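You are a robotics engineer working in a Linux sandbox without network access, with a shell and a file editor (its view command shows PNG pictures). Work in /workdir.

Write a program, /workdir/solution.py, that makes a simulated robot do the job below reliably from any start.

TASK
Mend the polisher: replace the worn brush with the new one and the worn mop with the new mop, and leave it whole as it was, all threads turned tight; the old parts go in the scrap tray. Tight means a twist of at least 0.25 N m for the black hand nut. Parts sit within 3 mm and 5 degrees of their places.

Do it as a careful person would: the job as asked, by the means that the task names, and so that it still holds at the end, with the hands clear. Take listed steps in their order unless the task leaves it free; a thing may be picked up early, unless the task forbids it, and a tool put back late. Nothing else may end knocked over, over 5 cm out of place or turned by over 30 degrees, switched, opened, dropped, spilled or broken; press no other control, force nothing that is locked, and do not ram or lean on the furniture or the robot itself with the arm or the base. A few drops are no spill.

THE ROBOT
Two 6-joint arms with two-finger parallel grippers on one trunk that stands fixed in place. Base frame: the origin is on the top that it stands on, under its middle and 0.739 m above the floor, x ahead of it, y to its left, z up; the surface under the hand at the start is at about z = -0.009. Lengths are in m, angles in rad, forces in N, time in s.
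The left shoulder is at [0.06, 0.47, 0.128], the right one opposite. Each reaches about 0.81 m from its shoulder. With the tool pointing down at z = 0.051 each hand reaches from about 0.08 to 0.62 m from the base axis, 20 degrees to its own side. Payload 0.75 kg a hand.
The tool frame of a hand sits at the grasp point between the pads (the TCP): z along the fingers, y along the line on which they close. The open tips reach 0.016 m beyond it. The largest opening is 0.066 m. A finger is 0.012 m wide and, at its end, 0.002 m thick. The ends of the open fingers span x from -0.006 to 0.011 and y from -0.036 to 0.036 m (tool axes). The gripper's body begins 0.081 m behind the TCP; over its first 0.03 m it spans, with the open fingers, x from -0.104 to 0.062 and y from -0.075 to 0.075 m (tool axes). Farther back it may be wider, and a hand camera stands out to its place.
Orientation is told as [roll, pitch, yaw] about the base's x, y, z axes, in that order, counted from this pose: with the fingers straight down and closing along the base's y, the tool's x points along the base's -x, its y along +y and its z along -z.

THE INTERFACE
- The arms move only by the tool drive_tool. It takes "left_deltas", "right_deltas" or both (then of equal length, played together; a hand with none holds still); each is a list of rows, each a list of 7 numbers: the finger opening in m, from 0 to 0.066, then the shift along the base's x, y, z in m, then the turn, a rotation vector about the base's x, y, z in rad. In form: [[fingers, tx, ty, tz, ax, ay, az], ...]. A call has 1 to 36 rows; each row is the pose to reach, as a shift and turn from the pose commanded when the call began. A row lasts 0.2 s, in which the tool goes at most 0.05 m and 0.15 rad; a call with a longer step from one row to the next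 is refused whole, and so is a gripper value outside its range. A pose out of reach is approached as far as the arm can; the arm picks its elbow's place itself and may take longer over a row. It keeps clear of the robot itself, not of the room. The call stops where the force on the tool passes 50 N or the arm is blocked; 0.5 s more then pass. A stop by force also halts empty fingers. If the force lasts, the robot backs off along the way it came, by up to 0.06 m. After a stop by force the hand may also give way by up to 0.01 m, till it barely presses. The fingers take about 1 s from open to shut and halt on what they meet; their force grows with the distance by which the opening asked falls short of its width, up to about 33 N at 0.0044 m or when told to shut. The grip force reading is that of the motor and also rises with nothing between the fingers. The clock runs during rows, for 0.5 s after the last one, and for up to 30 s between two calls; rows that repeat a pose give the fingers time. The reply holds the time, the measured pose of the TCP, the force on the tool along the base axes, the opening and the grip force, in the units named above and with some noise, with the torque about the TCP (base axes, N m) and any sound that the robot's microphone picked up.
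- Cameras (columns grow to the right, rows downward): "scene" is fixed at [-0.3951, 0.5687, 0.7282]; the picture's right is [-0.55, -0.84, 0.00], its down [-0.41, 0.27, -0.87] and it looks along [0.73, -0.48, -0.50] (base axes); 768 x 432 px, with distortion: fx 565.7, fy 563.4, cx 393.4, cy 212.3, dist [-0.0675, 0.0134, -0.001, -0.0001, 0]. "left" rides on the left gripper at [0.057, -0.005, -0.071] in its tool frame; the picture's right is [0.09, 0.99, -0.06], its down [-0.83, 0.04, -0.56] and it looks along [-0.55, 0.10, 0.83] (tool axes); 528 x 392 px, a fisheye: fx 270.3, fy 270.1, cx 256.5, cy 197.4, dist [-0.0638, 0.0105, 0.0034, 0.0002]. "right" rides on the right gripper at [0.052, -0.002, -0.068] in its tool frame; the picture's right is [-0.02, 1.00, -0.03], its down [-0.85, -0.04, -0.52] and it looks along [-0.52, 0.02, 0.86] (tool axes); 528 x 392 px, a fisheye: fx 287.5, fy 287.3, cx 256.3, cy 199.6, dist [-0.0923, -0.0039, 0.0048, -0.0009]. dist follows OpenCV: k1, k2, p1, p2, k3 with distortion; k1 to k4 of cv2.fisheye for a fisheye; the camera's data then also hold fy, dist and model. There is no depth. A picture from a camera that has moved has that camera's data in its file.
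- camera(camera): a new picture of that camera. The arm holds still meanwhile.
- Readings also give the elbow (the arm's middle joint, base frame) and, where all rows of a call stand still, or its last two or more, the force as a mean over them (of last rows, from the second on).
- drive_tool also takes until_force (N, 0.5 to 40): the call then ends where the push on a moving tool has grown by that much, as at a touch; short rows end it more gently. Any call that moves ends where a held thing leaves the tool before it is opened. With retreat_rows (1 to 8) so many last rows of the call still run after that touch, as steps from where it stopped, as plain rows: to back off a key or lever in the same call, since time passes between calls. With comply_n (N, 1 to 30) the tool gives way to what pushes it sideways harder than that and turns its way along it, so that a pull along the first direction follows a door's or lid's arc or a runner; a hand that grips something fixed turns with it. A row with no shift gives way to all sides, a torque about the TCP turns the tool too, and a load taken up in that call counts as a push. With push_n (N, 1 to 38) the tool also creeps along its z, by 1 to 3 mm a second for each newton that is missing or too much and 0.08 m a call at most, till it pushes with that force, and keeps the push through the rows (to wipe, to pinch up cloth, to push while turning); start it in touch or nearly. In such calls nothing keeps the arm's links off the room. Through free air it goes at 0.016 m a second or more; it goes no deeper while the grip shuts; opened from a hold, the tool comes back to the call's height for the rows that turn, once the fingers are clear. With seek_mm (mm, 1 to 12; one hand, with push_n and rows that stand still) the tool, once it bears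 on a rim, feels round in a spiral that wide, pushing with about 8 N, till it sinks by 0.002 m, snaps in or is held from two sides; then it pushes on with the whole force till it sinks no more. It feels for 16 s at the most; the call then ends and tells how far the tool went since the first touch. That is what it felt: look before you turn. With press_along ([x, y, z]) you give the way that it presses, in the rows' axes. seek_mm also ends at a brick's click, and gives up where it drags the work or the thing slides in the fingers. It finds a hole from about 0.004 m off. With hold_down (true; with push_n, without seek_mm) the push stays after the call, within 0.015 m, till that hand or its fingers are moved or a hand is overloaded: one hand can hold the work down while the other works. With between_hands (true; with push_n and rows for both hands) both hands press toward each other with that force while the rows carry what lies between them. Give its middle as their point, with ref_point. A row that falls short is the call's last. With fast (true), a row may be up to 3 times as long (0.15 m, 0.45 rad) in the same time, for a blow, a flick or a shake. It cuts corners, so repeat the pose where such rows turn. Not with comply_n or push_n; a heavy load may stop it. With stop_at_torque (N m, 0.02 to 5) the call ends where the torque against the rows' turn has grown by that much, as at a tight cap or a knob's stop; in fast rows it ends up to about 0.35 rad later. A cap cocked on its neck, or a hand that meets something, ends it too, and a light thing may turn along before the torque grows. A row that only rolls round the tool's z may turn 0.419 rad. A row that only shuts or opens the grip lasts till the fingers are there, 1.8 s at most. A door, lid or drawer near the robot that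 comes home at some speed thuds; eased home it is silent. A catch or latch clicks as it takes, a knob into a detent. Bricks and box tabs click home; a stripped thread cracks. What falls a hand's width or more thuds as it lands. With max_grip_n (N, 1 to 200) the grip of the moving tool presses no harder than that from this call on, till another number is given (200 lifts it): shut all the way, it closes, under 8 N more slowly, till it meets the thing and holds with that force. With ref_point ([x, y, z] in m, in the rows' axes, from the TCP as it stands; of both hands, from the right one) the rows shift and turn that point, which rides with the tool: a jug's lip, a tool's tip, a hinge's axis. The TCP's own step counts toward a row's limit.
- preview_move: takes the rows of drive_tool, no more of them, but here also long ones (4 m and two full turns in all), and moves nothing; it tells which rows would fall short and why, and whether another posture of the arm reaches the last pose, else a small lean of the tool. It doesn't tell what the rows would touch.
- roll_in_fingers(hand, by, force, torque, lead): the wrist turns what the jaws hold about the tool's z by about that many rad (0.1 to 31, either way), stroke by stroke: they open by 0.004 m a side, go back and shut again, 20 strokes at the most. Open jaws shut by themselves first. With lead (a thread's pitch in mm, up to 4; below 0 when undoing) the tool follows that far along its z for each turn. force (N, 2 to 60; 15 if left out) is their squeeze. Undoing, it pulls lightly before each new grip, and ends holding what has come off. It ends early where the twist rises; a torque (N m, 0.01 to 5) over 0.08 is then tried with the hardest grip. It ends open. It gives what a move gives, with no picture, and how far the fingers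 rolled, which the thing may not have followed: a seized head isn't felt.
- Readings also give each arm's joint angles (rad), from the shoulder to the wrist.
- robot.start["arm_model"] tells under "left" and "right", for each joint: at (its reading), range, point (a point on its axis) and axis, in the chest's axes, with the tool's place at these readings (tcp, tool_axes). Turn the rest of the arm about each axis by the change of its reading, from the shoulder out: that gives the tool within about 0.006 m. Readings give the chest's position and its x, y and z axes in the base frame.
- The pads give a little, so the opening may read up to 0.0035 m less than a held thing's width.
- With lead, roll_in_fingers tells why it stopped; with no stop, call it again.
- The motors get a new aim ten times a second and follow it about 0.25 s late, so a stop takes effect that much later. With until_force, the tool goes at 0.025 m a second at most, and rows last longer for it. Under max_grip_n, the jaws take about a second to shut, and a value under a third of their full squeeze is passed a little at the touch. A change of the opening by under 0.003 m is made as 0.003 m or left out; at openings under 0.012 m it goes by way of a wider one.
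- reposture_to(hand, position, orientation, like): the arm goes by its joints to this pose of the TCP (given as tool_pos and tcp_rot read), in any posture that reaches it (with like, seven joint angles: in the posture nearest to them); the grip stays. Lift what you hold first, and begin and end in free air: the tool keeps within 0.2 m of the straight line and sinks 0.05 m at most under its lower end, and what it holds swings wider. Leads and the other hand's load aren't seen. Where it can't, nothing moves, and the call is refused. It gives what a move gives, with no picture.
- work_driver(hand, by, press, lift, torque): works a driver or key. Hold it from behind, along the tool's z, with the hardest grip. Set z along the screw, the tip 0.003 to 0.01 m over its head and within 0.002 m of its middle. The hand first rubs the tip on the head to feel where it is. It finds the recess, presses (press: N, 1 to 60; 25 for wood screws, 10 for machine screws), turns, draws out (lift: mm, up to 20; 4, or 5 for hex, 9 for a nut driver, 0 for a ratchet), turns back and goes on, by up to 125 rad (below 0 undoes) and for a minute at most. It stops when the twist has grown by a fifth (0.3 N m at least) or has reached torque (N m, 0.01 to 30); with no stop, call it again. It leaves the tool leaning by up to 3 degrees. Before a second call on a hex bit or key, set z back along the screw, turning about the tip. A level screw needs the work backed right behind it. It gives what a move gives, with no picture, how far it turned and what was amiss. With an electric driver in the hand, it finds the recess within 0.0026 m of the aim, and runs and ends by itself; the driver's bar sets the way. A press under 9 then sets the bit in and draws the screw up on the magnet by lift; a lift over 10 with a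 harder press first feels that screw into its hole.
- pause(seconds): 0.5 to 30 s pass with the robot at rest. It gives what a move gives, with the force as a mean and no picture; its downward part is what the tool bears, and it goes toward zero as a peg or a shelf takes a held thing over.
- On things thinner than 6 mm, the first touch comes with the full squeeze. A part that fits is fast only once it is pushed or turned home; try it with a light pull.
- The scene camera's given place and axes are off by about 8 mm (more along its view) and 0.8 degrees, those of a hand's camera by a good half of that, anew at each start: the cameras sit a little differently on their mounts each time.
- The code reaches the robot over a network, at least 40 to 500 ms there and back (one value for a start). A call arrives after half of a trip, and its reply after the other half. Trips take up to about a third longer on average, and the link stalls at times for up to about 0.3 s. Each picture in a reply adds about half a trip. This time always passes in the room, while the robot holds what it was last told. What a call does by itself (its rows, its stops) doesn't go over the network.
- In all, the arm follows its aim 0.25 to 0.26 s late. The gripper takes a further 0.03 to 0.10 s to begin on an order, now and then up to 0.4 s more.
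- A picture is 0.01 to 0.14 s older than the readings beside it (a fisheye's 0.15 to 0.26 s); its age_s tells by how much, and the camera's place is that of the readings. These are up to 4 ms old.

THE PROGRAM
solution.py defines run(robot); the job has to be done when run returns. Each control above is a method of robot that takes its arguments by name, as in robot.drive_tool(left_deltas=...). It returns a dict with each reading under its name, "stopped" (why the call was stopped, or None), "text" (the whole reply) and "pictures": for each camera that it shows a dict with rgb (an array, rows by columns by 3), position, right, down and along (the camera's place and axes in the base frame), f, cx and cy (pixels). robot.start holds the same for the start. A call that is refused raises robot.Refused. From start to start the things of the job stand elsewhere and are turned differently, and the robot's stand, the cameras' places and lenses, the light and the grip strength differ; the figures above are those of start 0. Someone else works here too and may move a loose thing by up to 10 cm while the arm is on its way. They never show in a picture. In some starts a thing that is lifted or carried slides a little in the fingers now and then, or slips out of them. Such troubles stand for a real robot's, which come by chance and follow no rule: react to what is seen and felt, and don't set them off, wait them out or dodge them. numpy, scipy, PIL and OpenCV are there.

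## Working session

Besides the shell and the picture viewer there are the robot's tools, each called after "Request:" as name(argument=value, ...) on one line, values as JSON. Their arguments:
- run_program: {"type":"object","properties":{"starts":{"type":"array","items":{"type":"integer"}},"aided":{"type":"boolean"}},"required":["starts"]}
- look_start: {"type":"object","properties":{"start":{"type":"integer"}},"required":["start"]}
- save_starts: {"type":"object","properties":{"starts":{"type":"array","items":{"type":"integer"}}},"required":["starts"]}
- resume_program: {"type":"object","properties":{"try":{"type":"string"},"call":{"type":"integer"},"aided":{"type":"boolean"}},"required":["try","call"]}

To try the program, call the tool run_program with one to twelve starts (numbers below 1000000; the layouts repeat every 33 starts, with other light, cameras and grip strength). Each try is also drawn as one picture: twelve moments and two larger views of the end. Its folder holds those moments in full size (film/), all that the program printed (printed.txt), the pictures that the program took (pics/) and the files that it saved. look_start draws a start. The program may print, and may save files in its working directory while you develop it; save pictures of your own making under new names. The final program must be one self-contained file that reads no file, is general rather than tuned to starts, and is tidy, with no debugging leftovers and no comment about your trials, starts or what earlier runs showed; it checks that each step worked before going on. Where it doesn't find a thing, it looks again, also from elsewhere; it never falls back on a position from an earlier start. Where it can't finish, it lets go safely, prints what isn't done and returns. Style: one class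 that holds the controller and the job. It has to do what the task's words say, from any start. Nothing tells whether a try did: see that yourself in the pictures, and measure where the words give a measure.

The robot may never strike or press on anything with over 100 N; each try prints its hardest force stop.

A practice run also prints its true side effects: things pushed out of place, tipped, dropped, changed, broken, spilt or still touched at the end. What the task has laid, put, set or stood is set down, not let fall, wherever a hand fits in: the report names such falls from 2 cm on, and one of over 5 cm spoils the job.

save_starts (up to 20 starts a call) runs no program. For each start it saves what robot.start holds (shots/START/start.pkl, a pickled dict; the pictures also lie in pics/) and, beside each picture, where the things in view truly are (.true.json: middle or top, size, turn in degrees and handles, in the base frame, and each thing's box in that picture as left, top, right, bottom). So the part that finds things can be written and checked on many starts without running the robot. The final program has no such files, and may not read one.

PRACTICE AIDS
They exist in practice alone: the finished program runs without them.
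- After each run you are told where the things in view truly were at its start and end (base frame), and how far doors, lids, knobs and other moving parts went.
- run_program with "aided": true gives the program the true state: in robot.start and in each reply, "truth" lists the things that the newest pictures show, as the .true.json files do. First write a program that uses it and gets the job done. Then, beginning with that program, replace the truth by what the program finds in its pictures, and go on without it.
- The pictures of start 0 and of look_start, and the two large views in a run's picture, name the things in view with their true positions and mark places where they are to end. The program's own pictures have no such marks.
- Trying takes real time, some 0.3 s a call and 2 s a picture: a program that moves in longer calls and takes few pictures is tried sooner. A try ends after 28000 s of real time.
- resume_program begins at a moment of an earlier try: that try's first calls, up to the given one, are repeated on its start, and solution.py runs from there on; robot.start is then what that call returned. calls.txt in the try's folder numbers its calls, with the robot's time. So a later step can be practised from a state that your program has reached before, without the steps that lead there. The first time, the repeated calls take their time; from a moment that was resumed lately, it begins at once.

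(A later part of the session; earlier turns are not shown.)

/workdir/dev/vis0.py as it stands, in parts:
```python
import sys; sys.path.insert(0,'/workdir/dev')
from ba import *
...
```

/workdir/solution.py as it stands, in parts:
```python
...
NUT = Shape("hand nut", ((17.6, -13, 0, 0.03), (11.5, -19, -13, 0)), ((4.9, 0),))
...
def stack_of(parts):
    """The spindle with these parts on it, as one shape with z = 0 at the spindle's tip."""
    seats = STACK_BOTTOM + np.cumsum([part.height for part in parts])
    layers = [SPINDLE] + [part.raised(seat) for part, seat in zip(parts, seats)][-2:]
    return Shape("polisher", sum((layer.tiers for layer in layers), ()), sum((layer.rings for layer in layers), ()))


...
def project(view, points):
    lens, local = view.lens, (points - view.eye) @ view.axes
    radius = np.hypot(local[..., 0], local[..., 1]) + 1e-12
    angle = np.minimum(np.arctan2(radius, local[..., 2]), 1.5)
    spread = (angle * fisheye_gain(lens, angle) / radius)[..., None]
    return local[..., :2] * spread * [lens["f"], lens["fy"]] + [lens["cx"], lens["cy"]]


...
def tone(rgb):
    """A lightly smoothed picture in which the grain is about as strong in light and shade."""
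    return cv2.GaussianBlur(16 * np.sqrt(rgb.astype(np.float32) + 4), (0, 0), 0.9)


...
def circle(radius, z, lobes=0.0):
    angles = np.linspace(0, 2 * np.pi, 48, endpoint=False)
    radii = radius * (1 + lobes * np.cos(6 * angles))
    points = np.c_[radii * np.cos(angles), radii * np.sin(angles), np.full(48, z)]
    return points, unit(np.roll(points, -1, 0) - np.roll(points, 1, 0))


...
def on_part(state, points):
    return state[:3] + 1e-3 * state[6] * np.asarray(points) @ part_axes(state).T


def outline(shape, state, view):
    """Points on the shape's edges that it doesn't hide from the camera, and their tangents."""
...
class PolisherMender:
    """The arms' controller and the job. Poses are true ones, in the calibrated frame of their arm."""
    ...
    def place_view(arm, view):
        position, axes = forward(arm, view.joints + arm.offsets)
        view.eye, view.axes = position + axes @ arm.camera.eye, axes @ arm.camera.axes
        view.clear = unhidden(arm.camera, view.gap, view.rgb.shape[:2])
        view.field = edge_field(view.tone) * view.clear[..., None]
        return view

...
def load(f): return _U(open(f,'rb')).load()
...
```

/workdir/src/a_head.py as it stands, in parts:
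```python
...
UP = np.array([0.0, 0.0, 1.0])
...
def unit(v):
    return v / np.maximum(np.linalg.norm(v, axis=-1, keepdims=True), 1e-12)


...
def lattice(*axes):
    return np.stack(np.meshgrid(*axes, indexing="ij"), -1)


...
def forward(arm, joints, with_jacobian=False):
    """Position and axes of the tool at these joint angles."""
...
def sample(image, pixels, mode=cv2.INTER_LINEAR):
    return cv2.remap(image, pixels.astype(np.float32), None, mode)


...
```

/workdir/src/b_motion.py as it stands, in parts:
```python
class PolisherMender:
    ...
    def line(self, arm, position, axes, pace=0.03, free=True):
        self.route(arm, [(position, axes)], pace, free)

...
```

Request:
run_program(starts=[6,17], aided=true)

```text
start 6: the program ran to its end; ended at 416 s after 292 calls; force stops 0; side effects: bp brown is still touched; picture: runs/016_start6/film.png
truly, at the start (base frame, m): black disc brush middle [0.317, -0.058, 0.096], turned -91.0 degrees; new brush middle [0.27, 0.15, 0.016], turned 8.0 degrees; new mop middle [0.285, 0.412, 0.006], turned -17.0 degrees; steel flange middle [0.317, -0.058, 0.18], turned -91.0 degrees; black hand nut middle [0.317, -0.058, 0.195], turned 66.0 degrees; worn brush middle [0.317, -0.058, 0.129], turned -91.0 degrees; worn mop middle [0.317, -0.058, 0.16], turned -91.0 degrees; scrap top [0.316, -0.313, 0.004], turned 89.0 degrees; shoe polisher middle [0.317, -0.058, 0.1], turned -91.0 degrees; polisher work board middle [0.304, -0.038, -0.004], turned -90.0 degrees; scrap tray middle [0.316, -0.313, 0.015], turned 89.0 degrees; polisher leaflet middle [0.566, 0.221, 0.124], turned -91.0 degrees
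truly, at the end (base frame, m): black disc brush middle [0.318, -0.058, 0.096], turned -92.0 degrees; new brush middle [0.115, 0.041, 0.018], turned -18.0 degrees; new mop middle [0.285, 0.412, 0.006], turned -17.0 degrees; steel flange middle [0.098, -0.103, -0.003], turned -66.0 degrees; black hand nut middle [0.112, -0.17, 0.001], turned -5.0 degrees; worn brush middle [0.272, -0.314, 0.021], turned -115.0 degrees; worn mop middle [0.37, -0.314, 0.019], turned -123.0 degrees; scrap top [0.317, -0.313, 0.004], turned 89.0 degrees; polisher work board middle [0.304, -0.038, -0.004], turned -90.0 degrees; shoe polisher middle [0.318, -0.058, 0.1], turned -92.0 degrees; polisher leaflet middle [0.566, 0.221, 0.124], turned -91.0 degrees; scrap tray middle [0.317, -0.313, 0.015], turned 89.0 degrees
Traceback (most recent call last):
  File "solution.py", line 519, in travel
    self.route(arm, [(first, rot), (passing, between), (last, axes), (position, axes)])
    ~~~~~~~~~~^^^^^^^^^^^^^^^^^^^^^^^^^^^^^^^^^^^^^^^^^^^^^^^^^^^^^^^^^^^^^^^^^^^^^^^^^
  File "solution.py", line 471, in route
    path.append(inverse(arm, at + part * shift, turn(part * twist) @ rot, path[-1]))
                ~~~~~~~^^^^^^^^^^^^^^^^^^^^^^^^^^^^^^^^^^^^^^^^^^^^^^^^^^^^^^^^^^^^
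  File "solution.py", line 142, in inverse
    raise RuntimeError(f"the {arm.side} hand can't reach {np.round(position, 3)}")
RuntimeError: the right hand can't reach [0.147 0.03  0.261]

start 17: the program ran to its end; ended at 284 s after 166 calls; force stops 0; side effects: none; picture: runs/016_start17/film.png
truly, at the start (base frame, m): black disc brush middle [0.339, 0.018, 0.107], turned -66.0 degrees; new brush middle [0.288, 0.148, 0.024], turned 78.0 degrees; new mop middle [0.201, 0.33, 0.022], turned -18.0 degrees; steel flange middle [0.339, 0.018, 0.196], turned -66.0 degrees; black hand nut middle [0.339, 0.018, 0.212], turned -66.0 degrees; worn brush middle [0.339, 0.018, 0.142], turned -66.0 degrees; worn mop middle [0.339, 0.018, 0.175], turned -66.0 degrees; scrap top [0.351, -0.31, 0.01], turned 95.0 degrees; scrap tray middle [0.351, -0.31, 0.02], turned 95.0 degrees; shoe polisher middle [0.339, 0.018, 0.112], turned -66.0 degrees; polisher work board middle [0.324, -0.002, 0.002], turned -85.0 degrees
truly, at the end (base frame, m): black disc brush middle [0.339, 0.018, 0.107], turned -64.0 degrees; new brush middle [0.287, 0.148, 0.024], turned 78.0 degrees; new mop middle [0.201, 0.329, 0.022], turned -18.0 degrees; steel flange middle [0.089, -0.104, 0.004], turned 17.0 degrees; black hand nut middle [0.109, -0.17, 0.007], turned -89.0 degrees; worn brush middle [0.339, 0.018, 0.142], turned 7.0 degrees; worn mop middle [0.339, 0.018, 0.175], turned 21.0 degrees; scrap top [0.351, -0.31, 0.01], turned 95.0 degrees; polisher work board middle [0.324, -0.002, 0.002], turned -85.0 degrees; shoe polisher middle [0.339, 0.018, 0.112], turned -66.0 degrees; scrap tray middle [0.351, -0.31, 0.02], turned 95.0 degrees; polisher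 leaflet middle [0.552, 0.314, 0.13], turned -85.0 degrees
Traceback (most recent call last):
  File "solution.py", line 616, in views_from
    self.travel(arm, spot)
    ~~~~~~~~~~~^^^^^^^^^^^
  File "solution.py", line 519, in travel
    self.route(arm, [(first, rot), (passing, between), (last, axes), (position, axes)])
    ~~~~~~~~~~^^^^^^^^^^^^^^^^^^^^^^^^^^^^^^^^^^^^^^^^^^^^^^^^^^^^^^^^^^^^^^^^^^^^^^^^^
  File "solution.py", line 473, in route
    raise RuntimeError("the elbow would come too near the wall")
RuntimeError: the elbow would come too near the wall
```

```bash
cd /workdir; cut -c1-260 runs/016_start6/notes.txt | sed -n '1,400p' | grep -v -E " (stack|nut) " | cut -c1-230
```

```text
46 60.0 CHECKPOINT surveyed 22:50:39
52 67.3 spot [ 0.114  -0.17   -0.0039] 0.033
63 80.1 faced p [ 0.3169 -0.0532  0.2054] F [ 7.  11.6  3.1] T [-0.29  0.04 -0.01] gap 0.048 [0.317, -0.058, 0.195] [0.186, 0.205] 66.0 0
66 84.6 stroke 0.50 -0.50 p [ 0.3166 -0.0535  0.2058] F [-0.1 -0.1 -0.4] T [-0.07 -0.36 -0.04] gap 0.0321 [0.317, -0.058, 0.196] [0.186, 0.205] 123.0 0
69 86.8 faced p [ 0.3166 -0.0532  0.2064] F [4.2 8.1 1.5] T [-0.13 -0.07 -0.03] gap 0.0481 [0.317, -0.058, 0.196] [0.186, 0.205] 123.0 0
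72 95.0 stroke 2.90 -2.90 p [ 0.3161 -0.0537  0.2075] F [2.2 5.3 0.9] T [ 0.41  0.1  -0.01] gap 0.034 [0.317, -0.058, 0.197] [0.188, 0.206] 95.0 0
77 100.8 faced p [ 0.3166 -0.0533  0.2088] F [ 7.4 10.3  2.3] T [ 0.25 -0.25  0.03] gap 0.048 [0.317, -0.058, 0.197] [0.188, 0.206] 95.0 0
80 108.8 stroke 2.90 -2.90 p [ 0.3154 -0.0554  0.2107] F [ 6.3 10.2  6.6] T [ 0.36  0.11 -0.01] gap 0.0342 [0.318, -0.058, 0.198] [0.189, 0.207] 67.0 0
85 114.4 faced p [ 0.3163 -0.0527  0.2098] F [4.3 7.5 3.8] T [-0.21  0.24 -0.02] gap 0.0482 [0.318, -0.058, 0.198] [0.189, 0.207] 67.0 0
88 123.0 stroke 2.90 -2.90 p [ 0.3172 -0.0536  0.2105] F [6.9 9.9 4.3] T [-0.1   0.34 -0.07] gap 0.0333 [0.318, -0.058, 0.2] [0.19, 0.209] 39.0 0
91 126.5 faced p [ 0.3174 -0.054   0.2085] F [7.1 9.8 4.8] T [-0.25  0.04 -0.01] gap 0.0483 [0.318, -0.058, 0.2] [0.19, 0.209] 39.0 0
94 134.9 stroke 2.90 -2.90 p [ 0.317  -0.0534  0.2125] F [-4.  -7.8  0.5] T [ 0.31 -0.22 -0.06] gap 0.0327 [0.318, -0.058, 0.201] [0.192, 0.21] 11.0 0
97 138.3 faced p [ 0.317  -0.0535  0.2125] F [-0.6 -1.9 -0.8] T [ 0.19 -0.2   0.  ] gap 0.0477 [0.318, -0.058, 0.201] [0.192, 0.21] 11.0 0
100 147.2 stroke 2.90 -2.90 p [ 0.317  -0.0532  0.212 ] F [5.7 9.1 3.6] T [ 0.08  0.18 -0.07] gap 0.0333 [0.318, -0.058, 0.202] [0.193, 0.211] -18.0 0
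103 150.6 faced p [ 0.3164 -0.0537  0.2122] F [ 0.  -1.3 -0.4] T [-0.06  0.1   0.03] gap 0.0483 [0.318, -0.058, 0.202] [0.193, 0.211] -18.0 0
106 159.1 stroke 2.81 -2.81 p [ 0.3168 -0.0537  0.2128] F [3.3 2.8 6.2] T [ 0.    0.34 -0.08] gap 0.0339 [0.318, -0.058, 0.204] [0.194, 0.213] -57.0 0
110 163.6 faced p [ 0.3163 -0.0533  0.2114] F [ 5.9 11.4  6.7] T [-0.23  0.27 -0.03] gap 0.0479 [0.318, -0.058, 0.204] [0.194, 0.213] -57.0 0
113 170.2 stroke 2.33 -0.90 p [ 0.3166 -0.0536  0.2118] F [-0.4  0.9 -0.5] T [-0.33  0.37 -0.08] gap 0.0342 [0.318, -0.058, 0.204] [0.195, 0.214] 127.0 0
117 173.7 faced p [ 0.3174 -0.0539  0.2119] F [-4.6 -7.7 -4.5] T [ 0.19 -0.08  0.03] gap 0.0482 [0.318, -0.058, 0.204] [0.195, 0.214] 128.0 0
119 176.6 pull 0.006909677805588099 p [ 0.3168 -0.0536  0.2122] F [-10.8 -18.  -17.3] T [ 0.32 -0.49  0.02] gap 0.0324 [0.318, -0.058, 0.204] [0.195, 0.214] 128.0 0
124 181.0 faced p [ 0.3167 -0.0538  0.2118] F [4.8 7.3 1.6] T [-0.24  0.2  -0.02] gap 0.0483 [0.318, -0.058, 0.204] [0.195, 0.214] 128.0 0
127 186.2 stroke 0.90 -0.90 p [ 0.3166 -0.0535  0.2138] F [5.2 8.8 5.6] T [ 0.1   0.31 -0.02] gap 0.034 [0.318, -0.058, 0.205] [0.196, 0.214] -129.0 0
130 188.6 faced p [ 0.3177 -0.0534  0.2139] F [-0.9 -1.1 -3.8] T [ 0.25 -0.05  0.01] gap 0.048 [0.318, -0.058, 0.205] [0.196, 0.214] -129.0 0
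132 191.3 pull 0.007079079492477686 p [ 0.3171 -0.0531  0.2138] F [-10.3 -15.4 -18.8] T [ 0.24 -0.6   0.07] gap 0.0332 [0.318, -0.058, 0.205] [0.196, 0.214] -129.0 0
136 194.3 faced p [ 0.317  -0.0536  0.2135] F [ 9.2 13.8  4.9] T [ 0.28 -0.04  0.04] gap 0.0482 [0.318, -0.058, 0.205] [0.196, 0.214] -129.0 0
139 200.4 stroke 0.90 -0.90 p [ 0.3169 -0.0551  0.214 ] F [ 9.2 13.6  4.9] T [-0.24  0.2  -0.01] gap 0.0333 [0.317, -0.058, 0.205] [0.196, 0.215] -25.0 2
143 204.0 faced p [ 0.3173 -0.0536  0.2142] F [6.7 9.6 3.6] T [-0.25  0.2   0.04] gap 0.0483 [0.318, -0.058, 0.205] [0.196, 0.214] -25.0 0
145 206.6 pull -0.0010944374384529165 p [ 0.3177 -0.0524  0.2225] F [ -7.5 -14.   -6.9] T [ 0.25 -0.19  0.03] gap 0.0335 [0.318, -0.058, 0.213] [0.204, 0.222] -24.0 0
146 207.8 up p [ 0.3173 -0.053   0.2318] e [-0.4 -0.6  1.3] [-0.   0.  -0.3] F [ -8.5 -13.4  -8.4] T [ 0.24 -0.19  0.01] gap 0.0335 [0.318, -0.058, 0.1] [0.0, 0.2] -92.0 0
147 208.8 up p [ 0.3171 -0.0532  0.2371] e [-0.6 -0.8  0.8] [-0.   0.  -0.4] F [ -9.3 -14.6  -8.5] T [ 0.27 -0.15  0.04] gap 0.0335 [0.318, -0.058, 0.1] [0.0, 0.2] -92.0 0
147 208.8 CHECKPOINT taken 22:54:42
151 216.4 set down p [ 0.1134 -0.1683  0.0097] e [-0.7  0.8 -0.9] [0.1 0.1 0.2] F [-0.5 -0.6 20.5] T [-0.5  -0.14 -0.07] gap 0.0335 [0.112, -0.17, 0.001] [-0.008, 0.01] -5.0 0
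159 226.3 spot [ 0.094  -0.103  -0.0039] 0.026150392
168 238.2 grasp p [ 0.3193 -0.0513  0.1944] e [ 0.4 -0.  -0.2] [-0.1  0.1 -0.1] F [10.1 17.2  5.3] T [-0.18  0.27  0.  ] gap 0.035 [0.318, -0.058, 0.18] [0.174, 0.186] -92.0 0
169 239.2 shut p [ 0.3186 -0.0507  0.1946] e [-0.2  0.5  0. ] [-0.   0.2 -0.1] F [ 6.2 10.5  1.1] T [-0.19  0.03 -0.05] gap 0.0252 [0.318, -0.058, 0.18] [0.174, 0.186] -92.0 0
170 240.4 up p [ 0.3182 -0.0515  0.2026] e [-0.4 -0.8 -0. ] [-0.  0.  0.] F [ -7.8 -13.4  -6.3] T [ 0.23 -0.21  0.01] gap 0.0252 [0.318, -0.058, 0.1] [0.0, 0.2] -92.0 0
171 241.6 up p [ 0.318  -0.0517  0.2164] e [-0.6 -0.9  0.2] [-0.  0.  0.] F [ -8.9 -14.2  -8. ] T [ 0.23 -0.22  0.02] gap 0.0252 [0.318, -0.058, 0.1] [0.0, 0.2] -92.0 0
172 242.8 up p [ 0.3182 -0.0514  0.2304] e [-0.4 -0.6  0.5] [-0.  -0.   0.1] F [ -9.4 -16.3  -9.1] T [ 0.29 -0.17 -0.01] gap 0.0252 [0.318, -0.058, 0.1] [0.0, 0.2] -92.0 0
172 242.8 CHECKPOINT taken 22:55:12
176 250.4 set down p [ 0.0937 -0.0969  0.0117] e [-0.6  2.8  1.4] [ 0.8 -0.1  0.1] F [-0.4  1.5 17. ] T [-0.48 -0.09 -0.08] gap 0.0251 [0.093, -0.101, -0.003] [-0.008, 0.003] -66.0 0
178 252.8 CHECKPOINT flange parked 22:55:22
184 261.1 tray (320.0, -307.9999694824219) (247.99996948242188, 127.99998474121094) -0.0 ([0.316, -0.313, 0.015], [0.0, 0.029], 89.0, 0)
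194 274.4 grasp p [ 0.3191 -0.0509  0.1791] e [ 0.3  0.3 -0.9] [-0.1 -0.   0.1] F [10.4 15.7  4.5] T [-0.28  0.12  0.01] gap 0.044 [0.318, -0.058, 0.16] [0.145, 0.174] -92.0 0
195 275.9 shut p [ 0.3189 -0.051   0.1794] e [ 0.1  0.3 -0.6] [ 0.1 -0.1  0.2] F [10.1 16.7  4.7] T [-0.31  0.09 -0.01] gap 0.0288 [0.318, -0.058, 0.16] [0.145, 0.174] -92.0 0
196 277.1 up p [ 0.3187 -0.0503  0.1867] e [-0.2  0.7 -0.6] [-0.1 -0.  -0. ] F [ -8.5 -15.8  -6.7] T [ 0.3  -0.11  0.03] gap 0.0288 [0.318, -0.058, 0.1] [0.0, 0.2] -92.0 0
197 278.5 up p [ 0.3188 -0.0503  0.2058] e [-0.1  0.6 -1.3] [-0.2  0.  -0. ] F [ -8.2 -16.   -7.2] T [ 0.23 -0.17  0.04] gap 0.0288 [0.318, -0.058, 0.1] [0.0, 0.2] -92.0 0
198 279.9 up p [ 0.3192 -0.0495  0.2265] e [ 0.3  1.4 -0.3] [-0.  -0.1 -0. ] F [-10.5 -15.   -8.7] T [ 0.25 -0.18  0.04] gap 0.0288 [0.318, -0.058, 0.1] [0.0, 0.2] -92.0 0
199 281.3 up p [ 0.3182 -0.0505  0.2461] e [-0.7  0.4 -0.4] [-0.  -0.1 -0. ] F [ -9.2 -16.7  -9.5] T [ 0.26 -0.19  0.06] gap 0.0288 [0.318, -0.058, 0.1] [0.0, 0.2] -92.0 0
203 288.9 set down p [ 0.3739 -0.306   0.0385] e [1.  0.5 0.5] [ 0.  -0.2 -0.1] F [-2.4 -0.9 22.5] T [-0.48  0.49 -0.07] gap 0.0288 [0.369, -0.312, 0.019] [0.004, 0.033] -123.0 0
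205 292.4 CHECKPOINT mop scrapped 22:56:07
211 299.3 tray (320.0, -308.0) (128.0, 248.0) 90.0 ([0.317, -0.313, 0.015], [0.0, 0.029], 89.0, 0)
228 320.1 grasp p [ 0.3196 -0.0495  0.1515] e [ 0.8  1.3 -0.5] [ 0.1 -0.1 -0.2] F [0.7 3.2 5.4] T [-0.34  0.17  0.  ] gap 0.0438 [0.318, -0.058, 0.129] [0.112, 0.145] -92.0 0
229 321.3 shut p [ 0.32   -0.049   0.1504] e [ 1.2  1.8 -1.6] [ 0.4 -0.2 -0.1] F [-2.3 -2.8  4.3] T [ 0.09 -0.22  0.01] gap 0.0287 [0.318, -0.058, 0.129] [0.112, 0.145] -93.0 0
230 322.5 up p [ 0.3196 -0.0493  0.1572] e [-0.4 -0.3 -1.3] [-0.2  0.2 -0. ] F [ -6.9 -10.9  -5.6] T [ 0.24 -0.2   0.04] gap 0.0287 [0.318, -0.058, 0.1] [0.0, 0.2] -92.0 0
231 323.9 up p [ 0.3197 -0.0492  0.1745] e [-0.3 -0.2 -2.6] [-0.3  0.2 -0. ] F [ -7.  -10.2  -7.1] T [ 0.3  -0.18  0.04] gap 0.0287 [0.318, -0.058, 0.1] [0.0, 0.2] -92.0 0
232 325.3 up p [ 0.3196 -0.0492  0.1921] e [-0.4 -0.2 -3.7] [-0.   0.1  0. ] F [ -6.2 -10.5  -7.8] T [ 0.22 -0.21  0.01] gap 0.0287 [0.318, -0.058, 0.1] [0.0, 0.2] -92.0 0
233 326.7 up p [ 0.3198 -0.0491  0.2118] e [-0.2 -0.1 -2.7] [-0.4  0.4 -0.1] F [ -8.8 -12.9  -7.3] T [ 0.39 -0.12  0.02] gap 0.0287 [0.318, -0.058, 0.1] [0.0, 0.2] -92.0 0
234 328.1 up p [ 0.3197 -0.05    0.2292] e [-0.3 -0.9 -4. ] [-0.6  0.3 -0.1] F [-10.1 -15.5  -9. ] T [ 0.3  -0.09  0.01] gap 0.0287 [0.318, -0.058, 0.1] [0.0, 0.2] -92.0 0
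235 329.5 up p [ 0.3198 -0.0502  0.2487] e [-0.2 -1.2 -3.1] [-0.7  0.2 -0.1] F [-10.3 -16.5 -11.7] T [ 0.34 -0.11  0.03] gap 0.0287 [0.318, -0.058, 0.1] [0.0, 0.2] -92.0 0
239 337.2 set down p [ 0.2754 -0.3029  0.0421] e [1.3 2.  1.4] [ 0.5 -0.6 -0.2] F [-1.2  0.5 25.6] T [-1.14  0.18 -0.29] gap 0.0286 [0.269, -0.31, 0.021] [0.004, 0.037] -115.0 0
241 340.4 CHECKPOINT brush scrapped 22:56:59
248 350.8 spot [ 0.096   0.032  -0.0039] 0.010725591
254 358.6 lying new brush [0.2607 0.1429 0.0347 0.0333 0.0052 0.077  0.9713] [0.8084] [0.4718] ([0.27, 0.15, 0.016], [0.0, 0.033], 8.0, 0)
260 370.6 lying new brush [0.2588 0.1416 0.0332 0.0131 0.0015 0.3006 0.9713] [0.7381] [0.4636] ([0.27, 0.15, 0.016], [0.0, 0.033], 8.0, 0)
264 375.9 grasp p [0.2579 0.1417 0.039 ] e [-0.7 -0.2  0.1] [-0.3 -0.1  0.3] F [-0.7 -0.3 12.8] T [ 0.46  0.2  -0.02] gap 0.044 [0.27, 0.15, 0.016] [0.0, 0.033] 8.0 0
265 377.1 shut p [0.2581 0.1415 0.0391] e [-0.5 -0.3  0.2] [-0.4 -0.1  0.7] F [-0.1  1.1  9.5] T [0.31 0.17 0.05] gap 0.0282 [0.27, 0.15, 0.016] [0.0, 0.033] 8.0 0
269 383.9 set down p [0.0972 0.0297 0.0306] e [ 1.3 -2.7 -0.4] [-0.6  0.1  0.4] F [-1.3  0.1  9.7] T [ 0.57 -0.19  0.17] gap 0.0282 [0.111, 0.035, 0.009] [-0.009, 0.026] -18.0 1
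272 390.7 CHECKPOINT brush brought 22:57:42
284 407.1 lying new brush [ 0.1138  0.0401  0.026  -0.0207 -0.0137  0.1247  0.9713] [0.7077] [0.2831] ([0.115, 0.039, 0.008], [-0.008, 0.025], -18.0, 0)
289 413.3 grasp p [0.1138 0.044  0.0302] e [-0.2  0.9  0.1] [-0.3  0.2 -0.1] F [-0.4 -0.1  3.8] T [-0.29  0.08 -0.05] gap 0.0446 [0.115, 0.039, 0.008] [-0.008, 0.025] -18.0 0
290 414.5 shut p [0.1133 0.044  0.0301] e [-0.7  0.9  0.1] [-0.3  0.2 -0. ] F [0.4 0.9 4.2] T [-0.21  0.09  0.02] gap 0.0295 [0.115, 0.039, 0.008] [-0.008, 0.025] -18.0 0
292 415.7 inhand new brush [  0.0599  -0.1139   0.0665  -0.1829  10.8921   0.9933 971.2972] [0.6586]
Traceback (most recent call last):
  File "solution.py", line 1026, in run
    try: experiment(m)
         ~~~~~~~~~~^^^
  File "solution.py", line 1038, in experiment
    m.put_on(NEW_BRUSH); m.check('brush on')
    ~~~~~~~~^^^^^^^^^^^
  File "solution.py", line 884, in put_on
    self.travel(arm, *self.upright_pose(arm, tip + 0.022 * UP))
    ~~~~~~~~~~~^^^^^^^^^^^^^^^^^^^^^^^^^^^^^^^^^^^^^^^^^^^^^^^^
  File "solution.py", line 519, in travel
    self.route(arm, [(first, rot), (passing, between), (last, axes), (position, axes)])
    ~~~~~~~~~~^^^^^^^^^^^^^^^^^^^^^^^^^^^^^^^^^^^^^^^^^^^^^^^^^^^^^^^^^^^^^^^^^^^^^^^^^
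  File "solution.py", line 471, in route
    path.append(inverse(arm, at + part * shift, turn(part * twist) @ rot, path[-1]))
                ~~~~~~~^^^^^^^^^^^^^^^^^^^^^^^^^^^^^^^^^^^^^^^^^^^^^^^^^^^^^^^^^^^^
  File "solution.py", line 142, in inverse
    raise RuntimeError(f"the {arm.side} hand can't reach {np.round(position, 3)}")
RuntimeError: the right hand can't reach [0.147 0.03  0.261]
```

```bash
cd /workdir && grep -E "^[0-9]+ t|Error|FALL" /tmp/mockall.txt | cut -c1-150
```

```text
0 t 558 pics 83 elbow -0.510 on: ['flange', 'hand nut', 'new brush', 'new mop'] rise 7.5 cpu 21
KeyError: 'shoe polisher'
```

View /workdir/runs/016_start6/film.png

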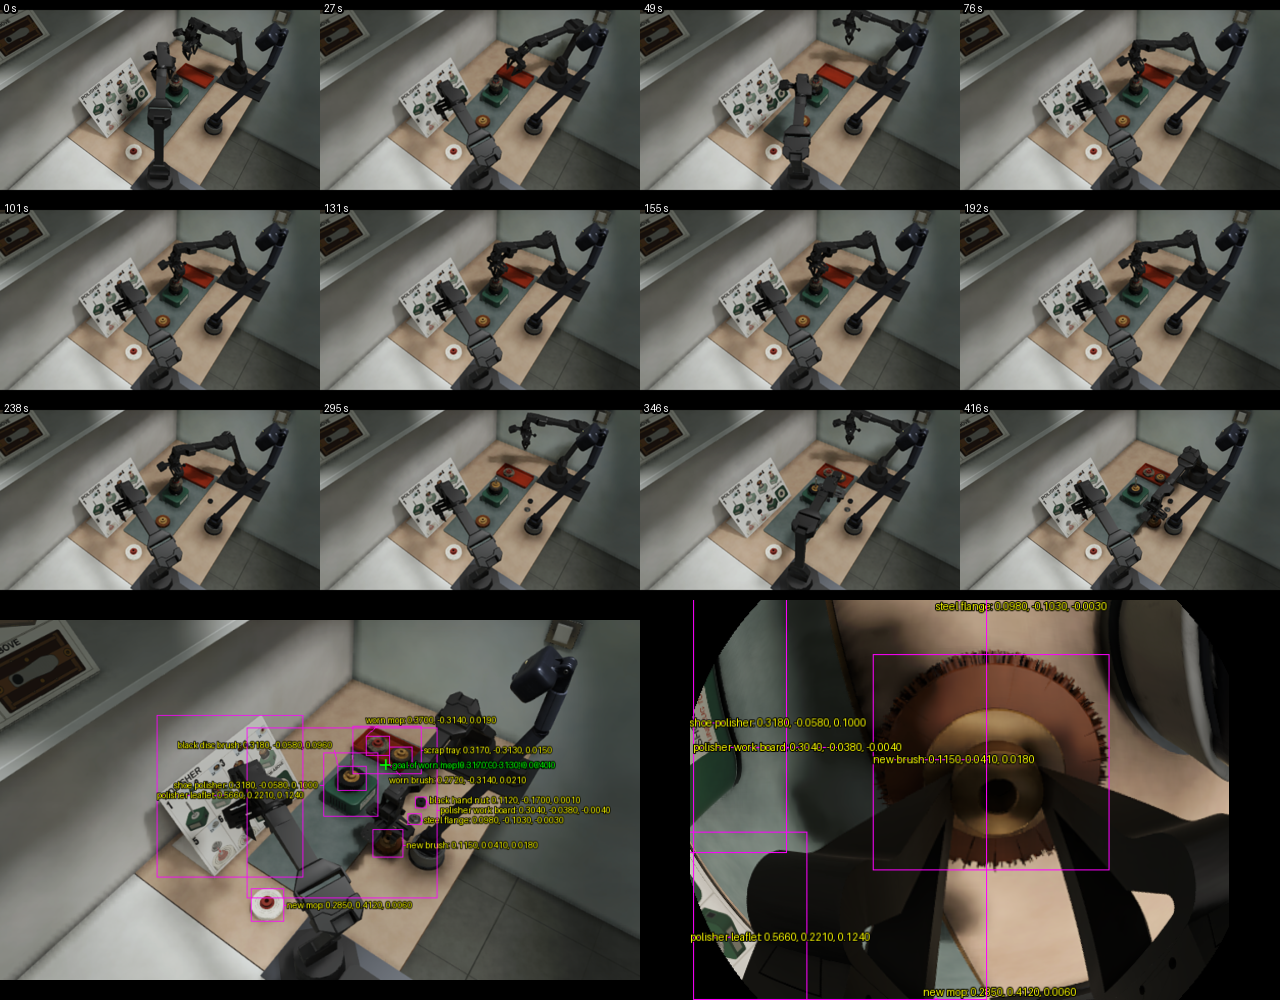

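```bash
cd /workdir && grep -E " (stack|nut) " runs/016_start6/notes.txt | cut -c1-120; echo; grep -E " (nut|stroke|pull) " runs/016_start17/notes.txt | sed -E 's/ p \[.*gap/ gap/' | cut -c1-120
cat > dev/ov.py <<'E'
# overlay: ov.py RUN n1 n2 ... [crop]
import sys; sys.path.insert(0,'/workdir')
from solution import *
def views_of(run):
    L=load(f'/workdir/runs/{run}/log.pkl'); out={}
    for v in L['views']:
        v=SimpleNamespace(**v); v.tone=tone(v.rgb); out[v.n]=PolisherMender.place_view(L['state'][v.side],v)
    return L,out
def draw(v,items,z=2,half=None):
    im=cv2.resize((255*(v.rgb[...,::-1]/255.)**.7).astype(np.uint8),None,fx=z,fy=z,interpolation=cv2.INTER_CUBIC); c=None
    for sh,st in items:
        P=(project(v,on_part(st,outline(sh,st,v)[0]))+.5)*z-.5; c=P.mean(0) if c is None else c
        for p in P: cv2.circle(im,tuple(p.round().astype(int)),1,(0,255,0),-1)
    if half: im=cv2.getRectSubPix(im,(2*half,2*half),tuple(map(float,c)))
    return im
def sheet(ims,cols):
    ims=ims+[ims[0]*0]*(-len(ims)%cols); cv2.imwrite('/workdir/m1.png',np.vstack([np.hstack(ims[i:i+cols]) for i in range(0,len(ims),cols)]))
if __name__=='__main__':
    L,V=views_of(sys.argv[1]); ims=[]
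    if len(sys.argv)==2: print([(n,v.by[-2][:9],len(v.mounted)) for n,v in V.items()]); sys.exit()
    for n in map(int,sys.argv[2:]):
        v=V[n]; ims.append(draw(v,[(stack_of([p for p in v.mounted if p is not NUT]),v.spindle)],3,300))
    sheet(ims,2)
E
python3 dev/ov.py 016_start6 | cut -c900-
```

```text
24 28.6 stack [ 0.3163 -0.0538  0.2017  0.      0.     -0.      0.9713] [0.5595]
24 28.6 nut -0.5352401162143704 0.6427071116993809 [0.6325]
58 74.8 stack [ 0.3171 -0.0527  0.2021  0.      0.      0.6427  0.9713] [0.6711]
58 74.8 nut -0.6457864363262342 0.6142676036887096 [0.6974]
63 80.1 stack [ 0.3167 -0.053   0.2021  0.      0.      0.6143  0.9713] [0.6941]
63 80.1 nut -1.0612165012088604 0.6449460180263269 [0.5795]
69 86.8 stack [ 0.3169 -0.0531  0.2021  0.      0.      0.6449  0.9713] [0.7247]
69 86.8 nut -1.0038164944295032 0.5561773104517013 [0.6112]
75 98.5 stack [ 0.3169 -0.0532  0.2021  0.      0.      0.5562  0.9713] [0.7113]
75 98.5 nut 0.5304150097322216 0.12754205359753384 [0.6004]
83 112.2 stack [ 0.3166 -0.0534  0.2021  0.      0.      0.1275  0.9713] [0.7357]
83 112.2 nut 1.9598025898495033 0.6344005492760634 [0.6132]
91 126.5 stack [ 0.3173 -0.0535  0.2021  0.      0.      0.6344  0.9713] [0.725]
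91 126.5 nut 3.1047279029310606 0.14494955312903796 [0.61]
97 138.3 stack [ 0.3169 -0.0536  0.2021  0.      0.      0.1449  0.9713] [0.7522]
97 138.3 nut 4.335882394546841 0.7541541183275742 [0.6792]
103 150.6 stack [ 0.3172 -0.0536  0.2021  0.      0.      0.7542  0.9713] [0.7297]
103 150.6 nut 6.093810833771808 0.23545997700750607 [0.6537]
109 162.5 stack [ 0.317  -0.0536  0.2021  0.      0.      0.2355  0.9713] [0.7245]
109 162.5 nut 7.149775722889934 0.5466669133799411 [0.6614]
116 172.5 stack [ 0.317  -0.0534  0.2021  0.      0.      0.5467  0.9713] [0.7463]
116 172.5 nut 8.067158617037796 0.7300863155260501 [0.663]
123 179.8 stack [ 0.3171 -0.0536  0.2021  0.      0.      0.7301  0.9713] [0.6911]
123 179.8 nut 7.840808713531372 0.6951787950227746 [0.6545]
130 188.6 stack [ 0.3172 -0.0534  0.2021  0.      0.      0.6952  0.9713] [0.7143]
130 188.6 nut 8.335245340741812 0.3624927100547915 [0.6618]
136 194.3 stack [ 0.3171 -0.0534  0.2021  0.      0.      0.3625  0.9713] [0.6924]
136 194.3 nut 8.222310130154478 0.37637386295113257 [0.6511]
142 202.9 stack [ 0.317  -0.0535  0.2021  0.      0.      0.3764  0.9713] [0.6478]
142 202.9 nut 8.223207858539697 0.11526548743467949 [0.6907]
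153 219.7 CHECKPOINT nut parked 22:54:52
165 233.9 stack [ 0.3173 -0.0538  0.2022  0.      0.      0.1153  0.9713] [0.5409]
190 268.9 stack [ 0.3172 -0.0538  0.2013  0.      0.      0.1153  0.9713] [0.5581]
217 307.0 stack [ 0.3172 -0.0534  0.2028  0.      0.      0.1153  0.9713] [0.4799]
278 398.7 stack [ 0.3173 -0.0535  0.2014  0.     -0.      0.1153  0.9713] [0.5438]

24 34.5 nut -0.7891733826365246 0.4118196335005693 [0.6839]
58 91.2 nut -1.0276810489419212 0.42256110432434424 [0.6823]
66 101.1 nut -0.9614002596843849 0.42729052026142095 [0.6983]
69 106.9 stroke 0.50 -0.50 gap 0.0347 [0.339, 0.018, 0.212] [0.203, 0.222] -19.0 0
72 109.5 nut -0.8617273489718495 0.19864828681668323 [0.7479]
78 122.9 stroke 2.90 -2.90 gap 0.0349 [0.339, 0.018, 0.214] [0.204, 0.223] -61.0 0
81 127.6 nut 0.4235797810914274 0.520443730249739 [0.7193]
85 138.3 stroke 2.90 -2.90 gap 0.0349 [0.339, 0.018, 0.215] [0.205, 0.225] -97.0 0
88 143.1 nut 1.610456822299687 0.8923470340256255 [0.7969]
92 153.9 stroke 2.90 -2.90 gap 0.0349 [0.339, 0.018, 0.217] [0.207, 0.226] -133.0 0
95 158.6 nut 2.902546465789237 0.31633840978817135 [0.739]
103 173.7 stroke 2.90 -2.90 gap 0.0335 [0.339, 0.018, 0.218] [0.208, 0.228] -169.0 0
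106 178.0 nut 4.310429100015993 0.6996379754410958 [0.736]
109 187.2 stroke 2.90 -2.90 gap 0.0337 [0.339, 0.017, 0.219] [0.21, 0.229] 156.0 0
112 191.1 nut 5.9878891216720005 0.08243934256226353 [0.6668]
119 205.3 stroke 2.36 -2.36 gap 0.0338 [0.339, 0.017, 0.22] [0.211, 0.23] 54.0 0
122 209.5 nut 6.6528498258913125 0.33227295373167 [0.7003]
128 221.6 stroke 2.87 -0.90 gap 0.0349 [0.335, 0.018, 0.224] [0.208, 0.24] -95.0 23
131 224.5 nut 7.062231582536249 0.7542037268466496 [0.6984]
133 228.3 pull 0.0013580512301918646 gap 0.0355 [0.339, 0.017, 0.226] [0.216, 0.236] -107.0 0
141 244.0 CHECKPOINT nut parked 22:55:28
'find_tray', 3), (187, 'check_sta', 3), (189, 'check_sta', 3), (208, 'find_tray', 2), (210, 'find_tray', 2), (214, 'check_sta', 2), (216, 'check_sta', 2), (245, 'free_spot', 1), (247, 'free_spot', 1), (251, 'find_lyin', 1), (253, 'find_lyin', 1), (257, 'find_lyin', 1), (259, 'find_lyin', 1), (275, 'check_sta', 1), (277, 'check_sta', 1), (281, 'find_lyin', 1), (283, 'find_lyin', 1), (292, 'put_on', 1)]
```

```bash
cd /workdir && python3 dev/ov.py 016_start6 187 214 275 277
```

```text
(no output)
```

View /workdir/m1.png

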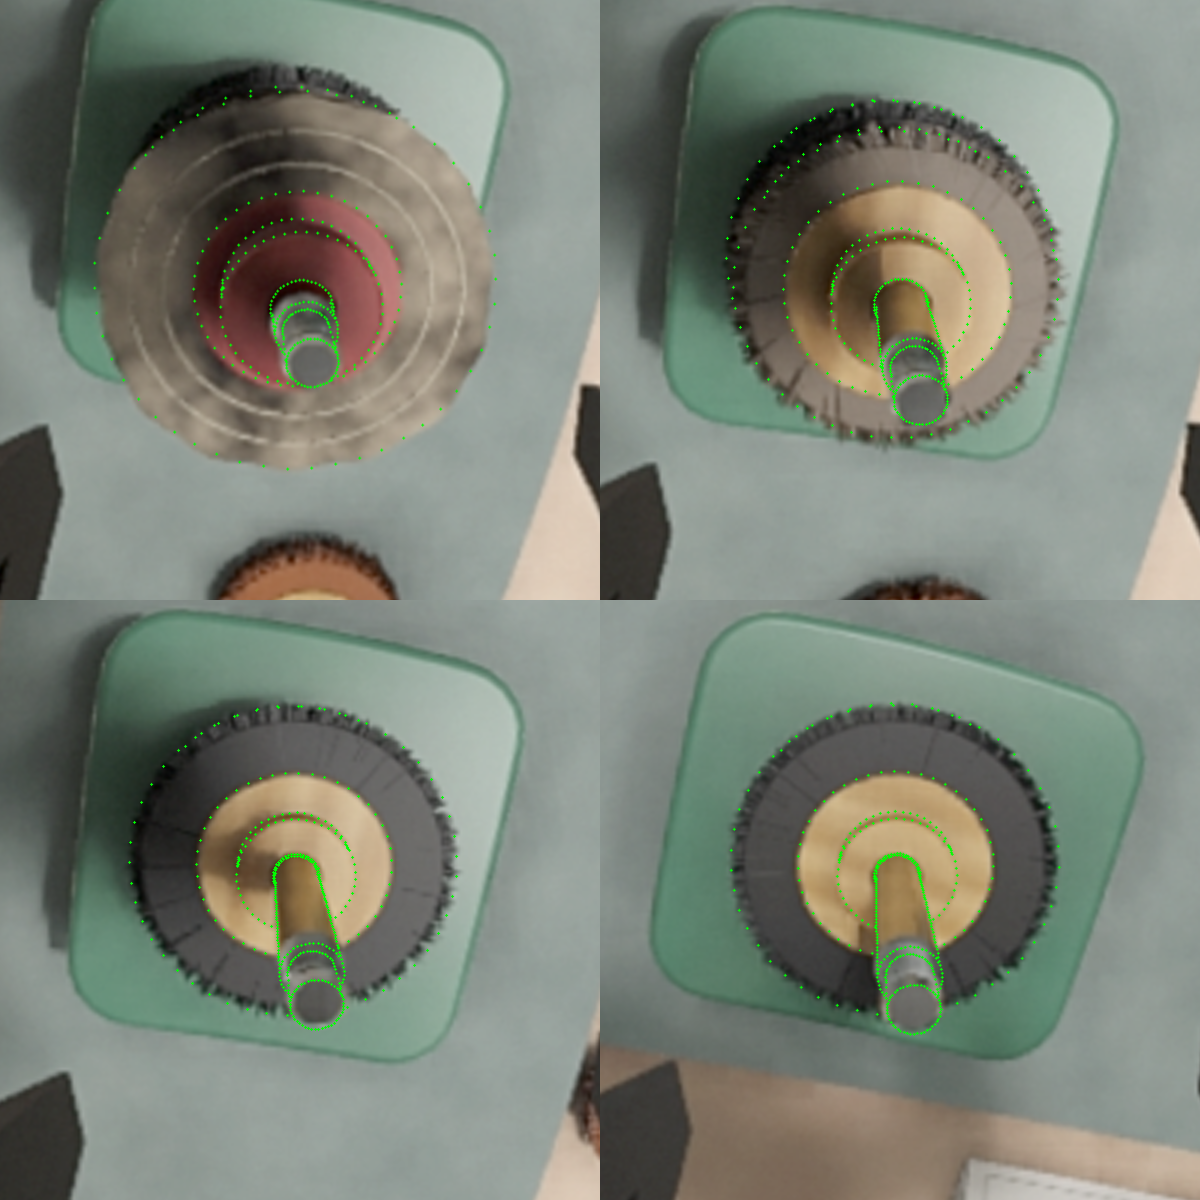

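```bash
cd /workdir && cat > /tmp/a.py <<'E'
import sys; sys.path.insert(0,'/workdir/dev')
from ov import *
L,V=views_of('016_start6'); ims=[]
for n in (275,277,214,187,281,283,251,253):
    v=V[n]; st=V[281].spindle.copy()
    if v.side=='left': st[:2]+=[-.011,-.012]
    d=unit((st[:3]-v.eye)*[1,1,0]); side=np.cross(d,UP)
    g=lattice(np.arange(6,-40,-.1),np.arange(-12,12,.1)); P=st[:3]+1e-3*st[6]*(g[...,:1]*UP+g[...,1:]*side)
    im=sample(v.rgb,project(v,P),cv2.INTER_CUBIC)[...,::-1].copy()
    if im.max()==0: continue
    for z in range(0,40,5): cv2.putText(im,str(-z),(0,64+z*10),0,.4,(0,0,255))
    for x in (-6,-5,-4,0,4,5,6): cv2.line(im,(120+x*10,0),(120+x*10,12),(0,0,255))
    cv2.putText(im,str(n),(200,20),0,.5,(255,0,0)); ims.append(im)
sheet(ims[:6],6)
E
python3 /tmp/a.py
```

```text
(no output)
```

View /workdir/m1.png

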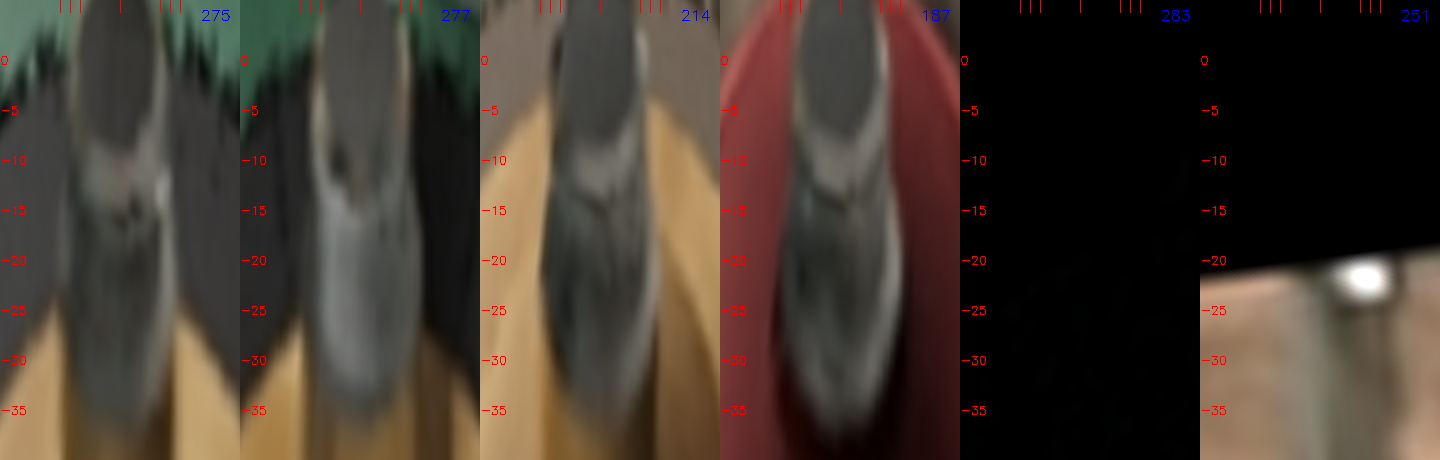

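```bash
cd /workdir && cat > /tmp/a.py <<'E'
import sys; sys.path.insert(0,'/workdir/dev')
from ov import *
L=load('runs/016_start6/log.pkl'); a=L['state']['right']; by={l[0]:l[4] for l in L['log']}
for n,side,free,known,q0,goal,q,cmd,way,tr in L['moves']:
    if 59<=n<=100: print(n,[b for b in by[n] if b not in('drive','follow','route','line')][:2],'z %.1f cmdz %.1f'%(forward(a,q)[0][2]*1e3,forward(a,cmd)[0][2]*1e3),((cmd-q)*1e3).round(0),(q[:5]*1e3).round(0))
print([l[3]['text'] for l in L['log'] if l[0] in (72,139)])
E
python3 /tmp/a.py | cut -c1-1800
```

```text
59 ['travel', 'reach_down'] z 233.2 cmdz 249.5 [  3. -35.   2.  -1.  -8.   1.] [1018.  534.  777.  -40. 1869.]
60 ['reach_down', 'over_nut'] z 223.7 cmdz 239.4 [  3. -36.   7.  -1.  -8.  -7.] [1018.  515.  843.  -39. 1814.]
61 ['shift', 'reach_down'] z 203.9 cmdz 220.6 [  3. -28. -11.  -1.   2.  -3.] [1018.  490.  951.  -40. 1729.]
62 ['roll', 'face_nut'] z 203.9 cmdz 220.6 [  1. -28. -11.   1.   2.  -3.] [1019.  490.  951.  -42. 1729.]
64 ['roll', 'stroke'] z 204.2 cmdz 220.6 [  2. -28. -10.   1.  -1.   4.] [1019.  491.  949.  -41. 1733.]
66 ['roll', 'stroke'] z 204.3 cmdz 220.6 [  1. -28. -10.   1.  -1.  -9.] [1020.  491.  949.  -42. 1733.]
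68 ['roll', 'face_nut'] z 204.9 cmdz 220.6 [  1. -27.  -8.   1.  -1.   3.] [1020.  490.  948.  -42. 1733.]
70 ['roll', 'stroke'] z 203.5 cmdz 220.6 [  1. -27. -14.   0.   7.   3.] [1020.  489.  953.  -41. 1725.]
72 ['roll', 'stroke'] z 206.0 cmdz 220.6 [  1. -21. -14.  -0.   3.  -8.] [1020.  484.  954.  -40. 1728.]
74 ['roll', 'face_nut'] z 206.1 cmdz 220.6 [  1. -22. -14.   3.   3.   5.] [1020.  484.  953.  -44. 1729.]
76 ['centre', 'face_nut'] z 208.1 cmdz 220.7 [  1. -22.  -7.   3.  -1.   5.] [1020.  484.  946.  -44. 1719.]
77 ['centre', 'face_nut'] z 207.3 cmdz 220.6 [  1. -21. -10.   1.  12.   5.] [1020.  484.  950.  -42. 1729.]
78 ['roll', 'stroke'] z 207.2 cmdz 220.6 [  2. -22.  -9.  -1.   3.   2.] [1019.  485.  949.  -39. 1737.]
80 ['roll', 'stroke'] z 209.2 cmdz 220.6 [  2. -21.  -5.   1.  -4.  -5.] [1019.  483.  945.  -41. 1745.]
82 ['roll', 'face_nut'] z 208.5 cmdz 220.6 [ -0. -20.  -8.  -1.  -1.   2.] [1021.  483.  948.  -40. 1741.]
84 ['centre', 'face_nut'] z 208.4 cmdz 220.7 [ -2. -20.  -8.  -1.  -5.  -1.] [1016.  483.  948.  -40. 1733.]
85 ['centre', 'face_nut'] z 208.3 cmdz 220.7 [  0. -20.  -8.   3.   0.  -1.] [1022.  483.  948.  -44. 1728.]
86 ['roll', 'stroke'] z 207.7 cmdz 220.7 [ -0. -21. -10.   2.   1.   4.] [1022.  483.  950.  -43. 1727.]
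88 ['roll', 'stroke'] z 209.0 cmdz 220.7 [  3. -16. -14.   1.   4.  -5.] [1018.  478.  953.  -42. 1723.]
90 ['roll', 'face_nut'] z 207.0 cmdz 220.7 [  4. -16. -21.   1.   9.   1.] [1018.  478.  960.  -42. 1719.]
92 ['roll', 'stroke'] z 209.9 cmdz 220.7 [  2. -16. -10.   1.   1.   8.] [1020.  479.  950.  -42. 1727.]
94 ['roll', 'stroke'] z 210.9 cmdz 220.7 [  3. -16.  -7.   0.  -1.  -8.] [1019.  479.  946.  -41. 1729.]
96 ['roll', 'face_nut'] z 210.9 cmdz 220.7 [  3. -15.  -8.   1.   0.   4.] [1019.  478.  948.  -42. 1728.]
98 ['roll', 'stroke'] z 209.8 cmdz 220.7 [  2. -15. -12.   1.   5.  -1.] [1019.  478.  951.  -41. 1723.]
100 ['roll', 'stroke'] z 210.4 cmdz 220.7 [  3. -13. -13.   1.   6.  -6.] [1019.  476.  953.  -41. 1721.]
["t: 95.0\nleft_tool_pos: [0.2895, 0.3739, 0.2964]\nleft_tcp_rot: [0.058, -0.025, -0.428]\nleft_wrist_force: [-3.1, 1.3, -6.6]\nleft_ft_torque: [-0.19, -0.21, -0.01]\nleft_finger_gap: 0.066\nleft_grip_force: 0.2\nleft_joint angles: [0.443, -0.356, 0.0, 1.705, -0.059, 1.768, 0.005]\nleft_elbow: [0.016, 0.4909, 0.4301]\nright_tool_pos: [0.3206, -0.0612, 0.2059]\nright_tcp_rot: [0.046, -0.014, -2.372]\nright_wrist_force: [2.2, 5.3, 0.9]\nright_ft_torque: [0.41, 0.1, -0.01]\nright_finger_gap: 0.034\nright_grip_force: 9.8\nright_joint angles: [1.019, 0.483, 0.0, 0.953, -0.04, 1.728, -2.899]\nright_elbow: [0.1612, -0.3059, 0.3661]\nright joints allow a turn about the tool's z of: [5.934, 0.0]\nchest position: [-0.0001, -0.0001, 0.128]\nchest axes: [[1.0, 0.0, 0.0], [0.0, 1.0, 0.0], [0.0, 0.0, 1.0]]", "t: 200.4\nleft_tool_pos: [0.2896, 0.3739, 0.2967]\nleft_tcp_rot: [0.057, -0.026, -0.428]\nleft_wrist_force: [-2.9, 0.7, -5.8]\nleft_ft_torque: [-0.18, -0.2, -0.05]\nleft_finger_gap: 0.066\nleft_grip_force: 0.1\nleft_joint angles: [0.443, -0.356, 0.0, 1.705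, -0.059, 1.768, 0.005]\nleft_elbow: [0.016, 0.4909, 0.4301]\nright_tool_pos: [0.3215, -0.0628, 0.2124]\nright_tcp_rot: [-0.031, 0.028, 1.909]\nright_wrist_force: [9.2, 13.6, 4.9]\nright_ft_torque: [-0.24, 0.2, -0.01]\nright_finger_gap: 0.0333\nright_grip_force: 9.9\nright_joint angles: [1.018, 0.456, 0.0, 0.979, -0.044, 1.7, -0.899]\nright_elbow: [0.1571, -0.3121, 0.371]\nright joints allow a turn about the tool's z of: [3.84, -2.094]\nchest position: [-0.0001, -0.0001, 0.128]\nchest axes: [[1.0, 0.0, 0.0], [0.0, 1.0, 0.0], [0.0, 0.0, 1.0]]"]
```

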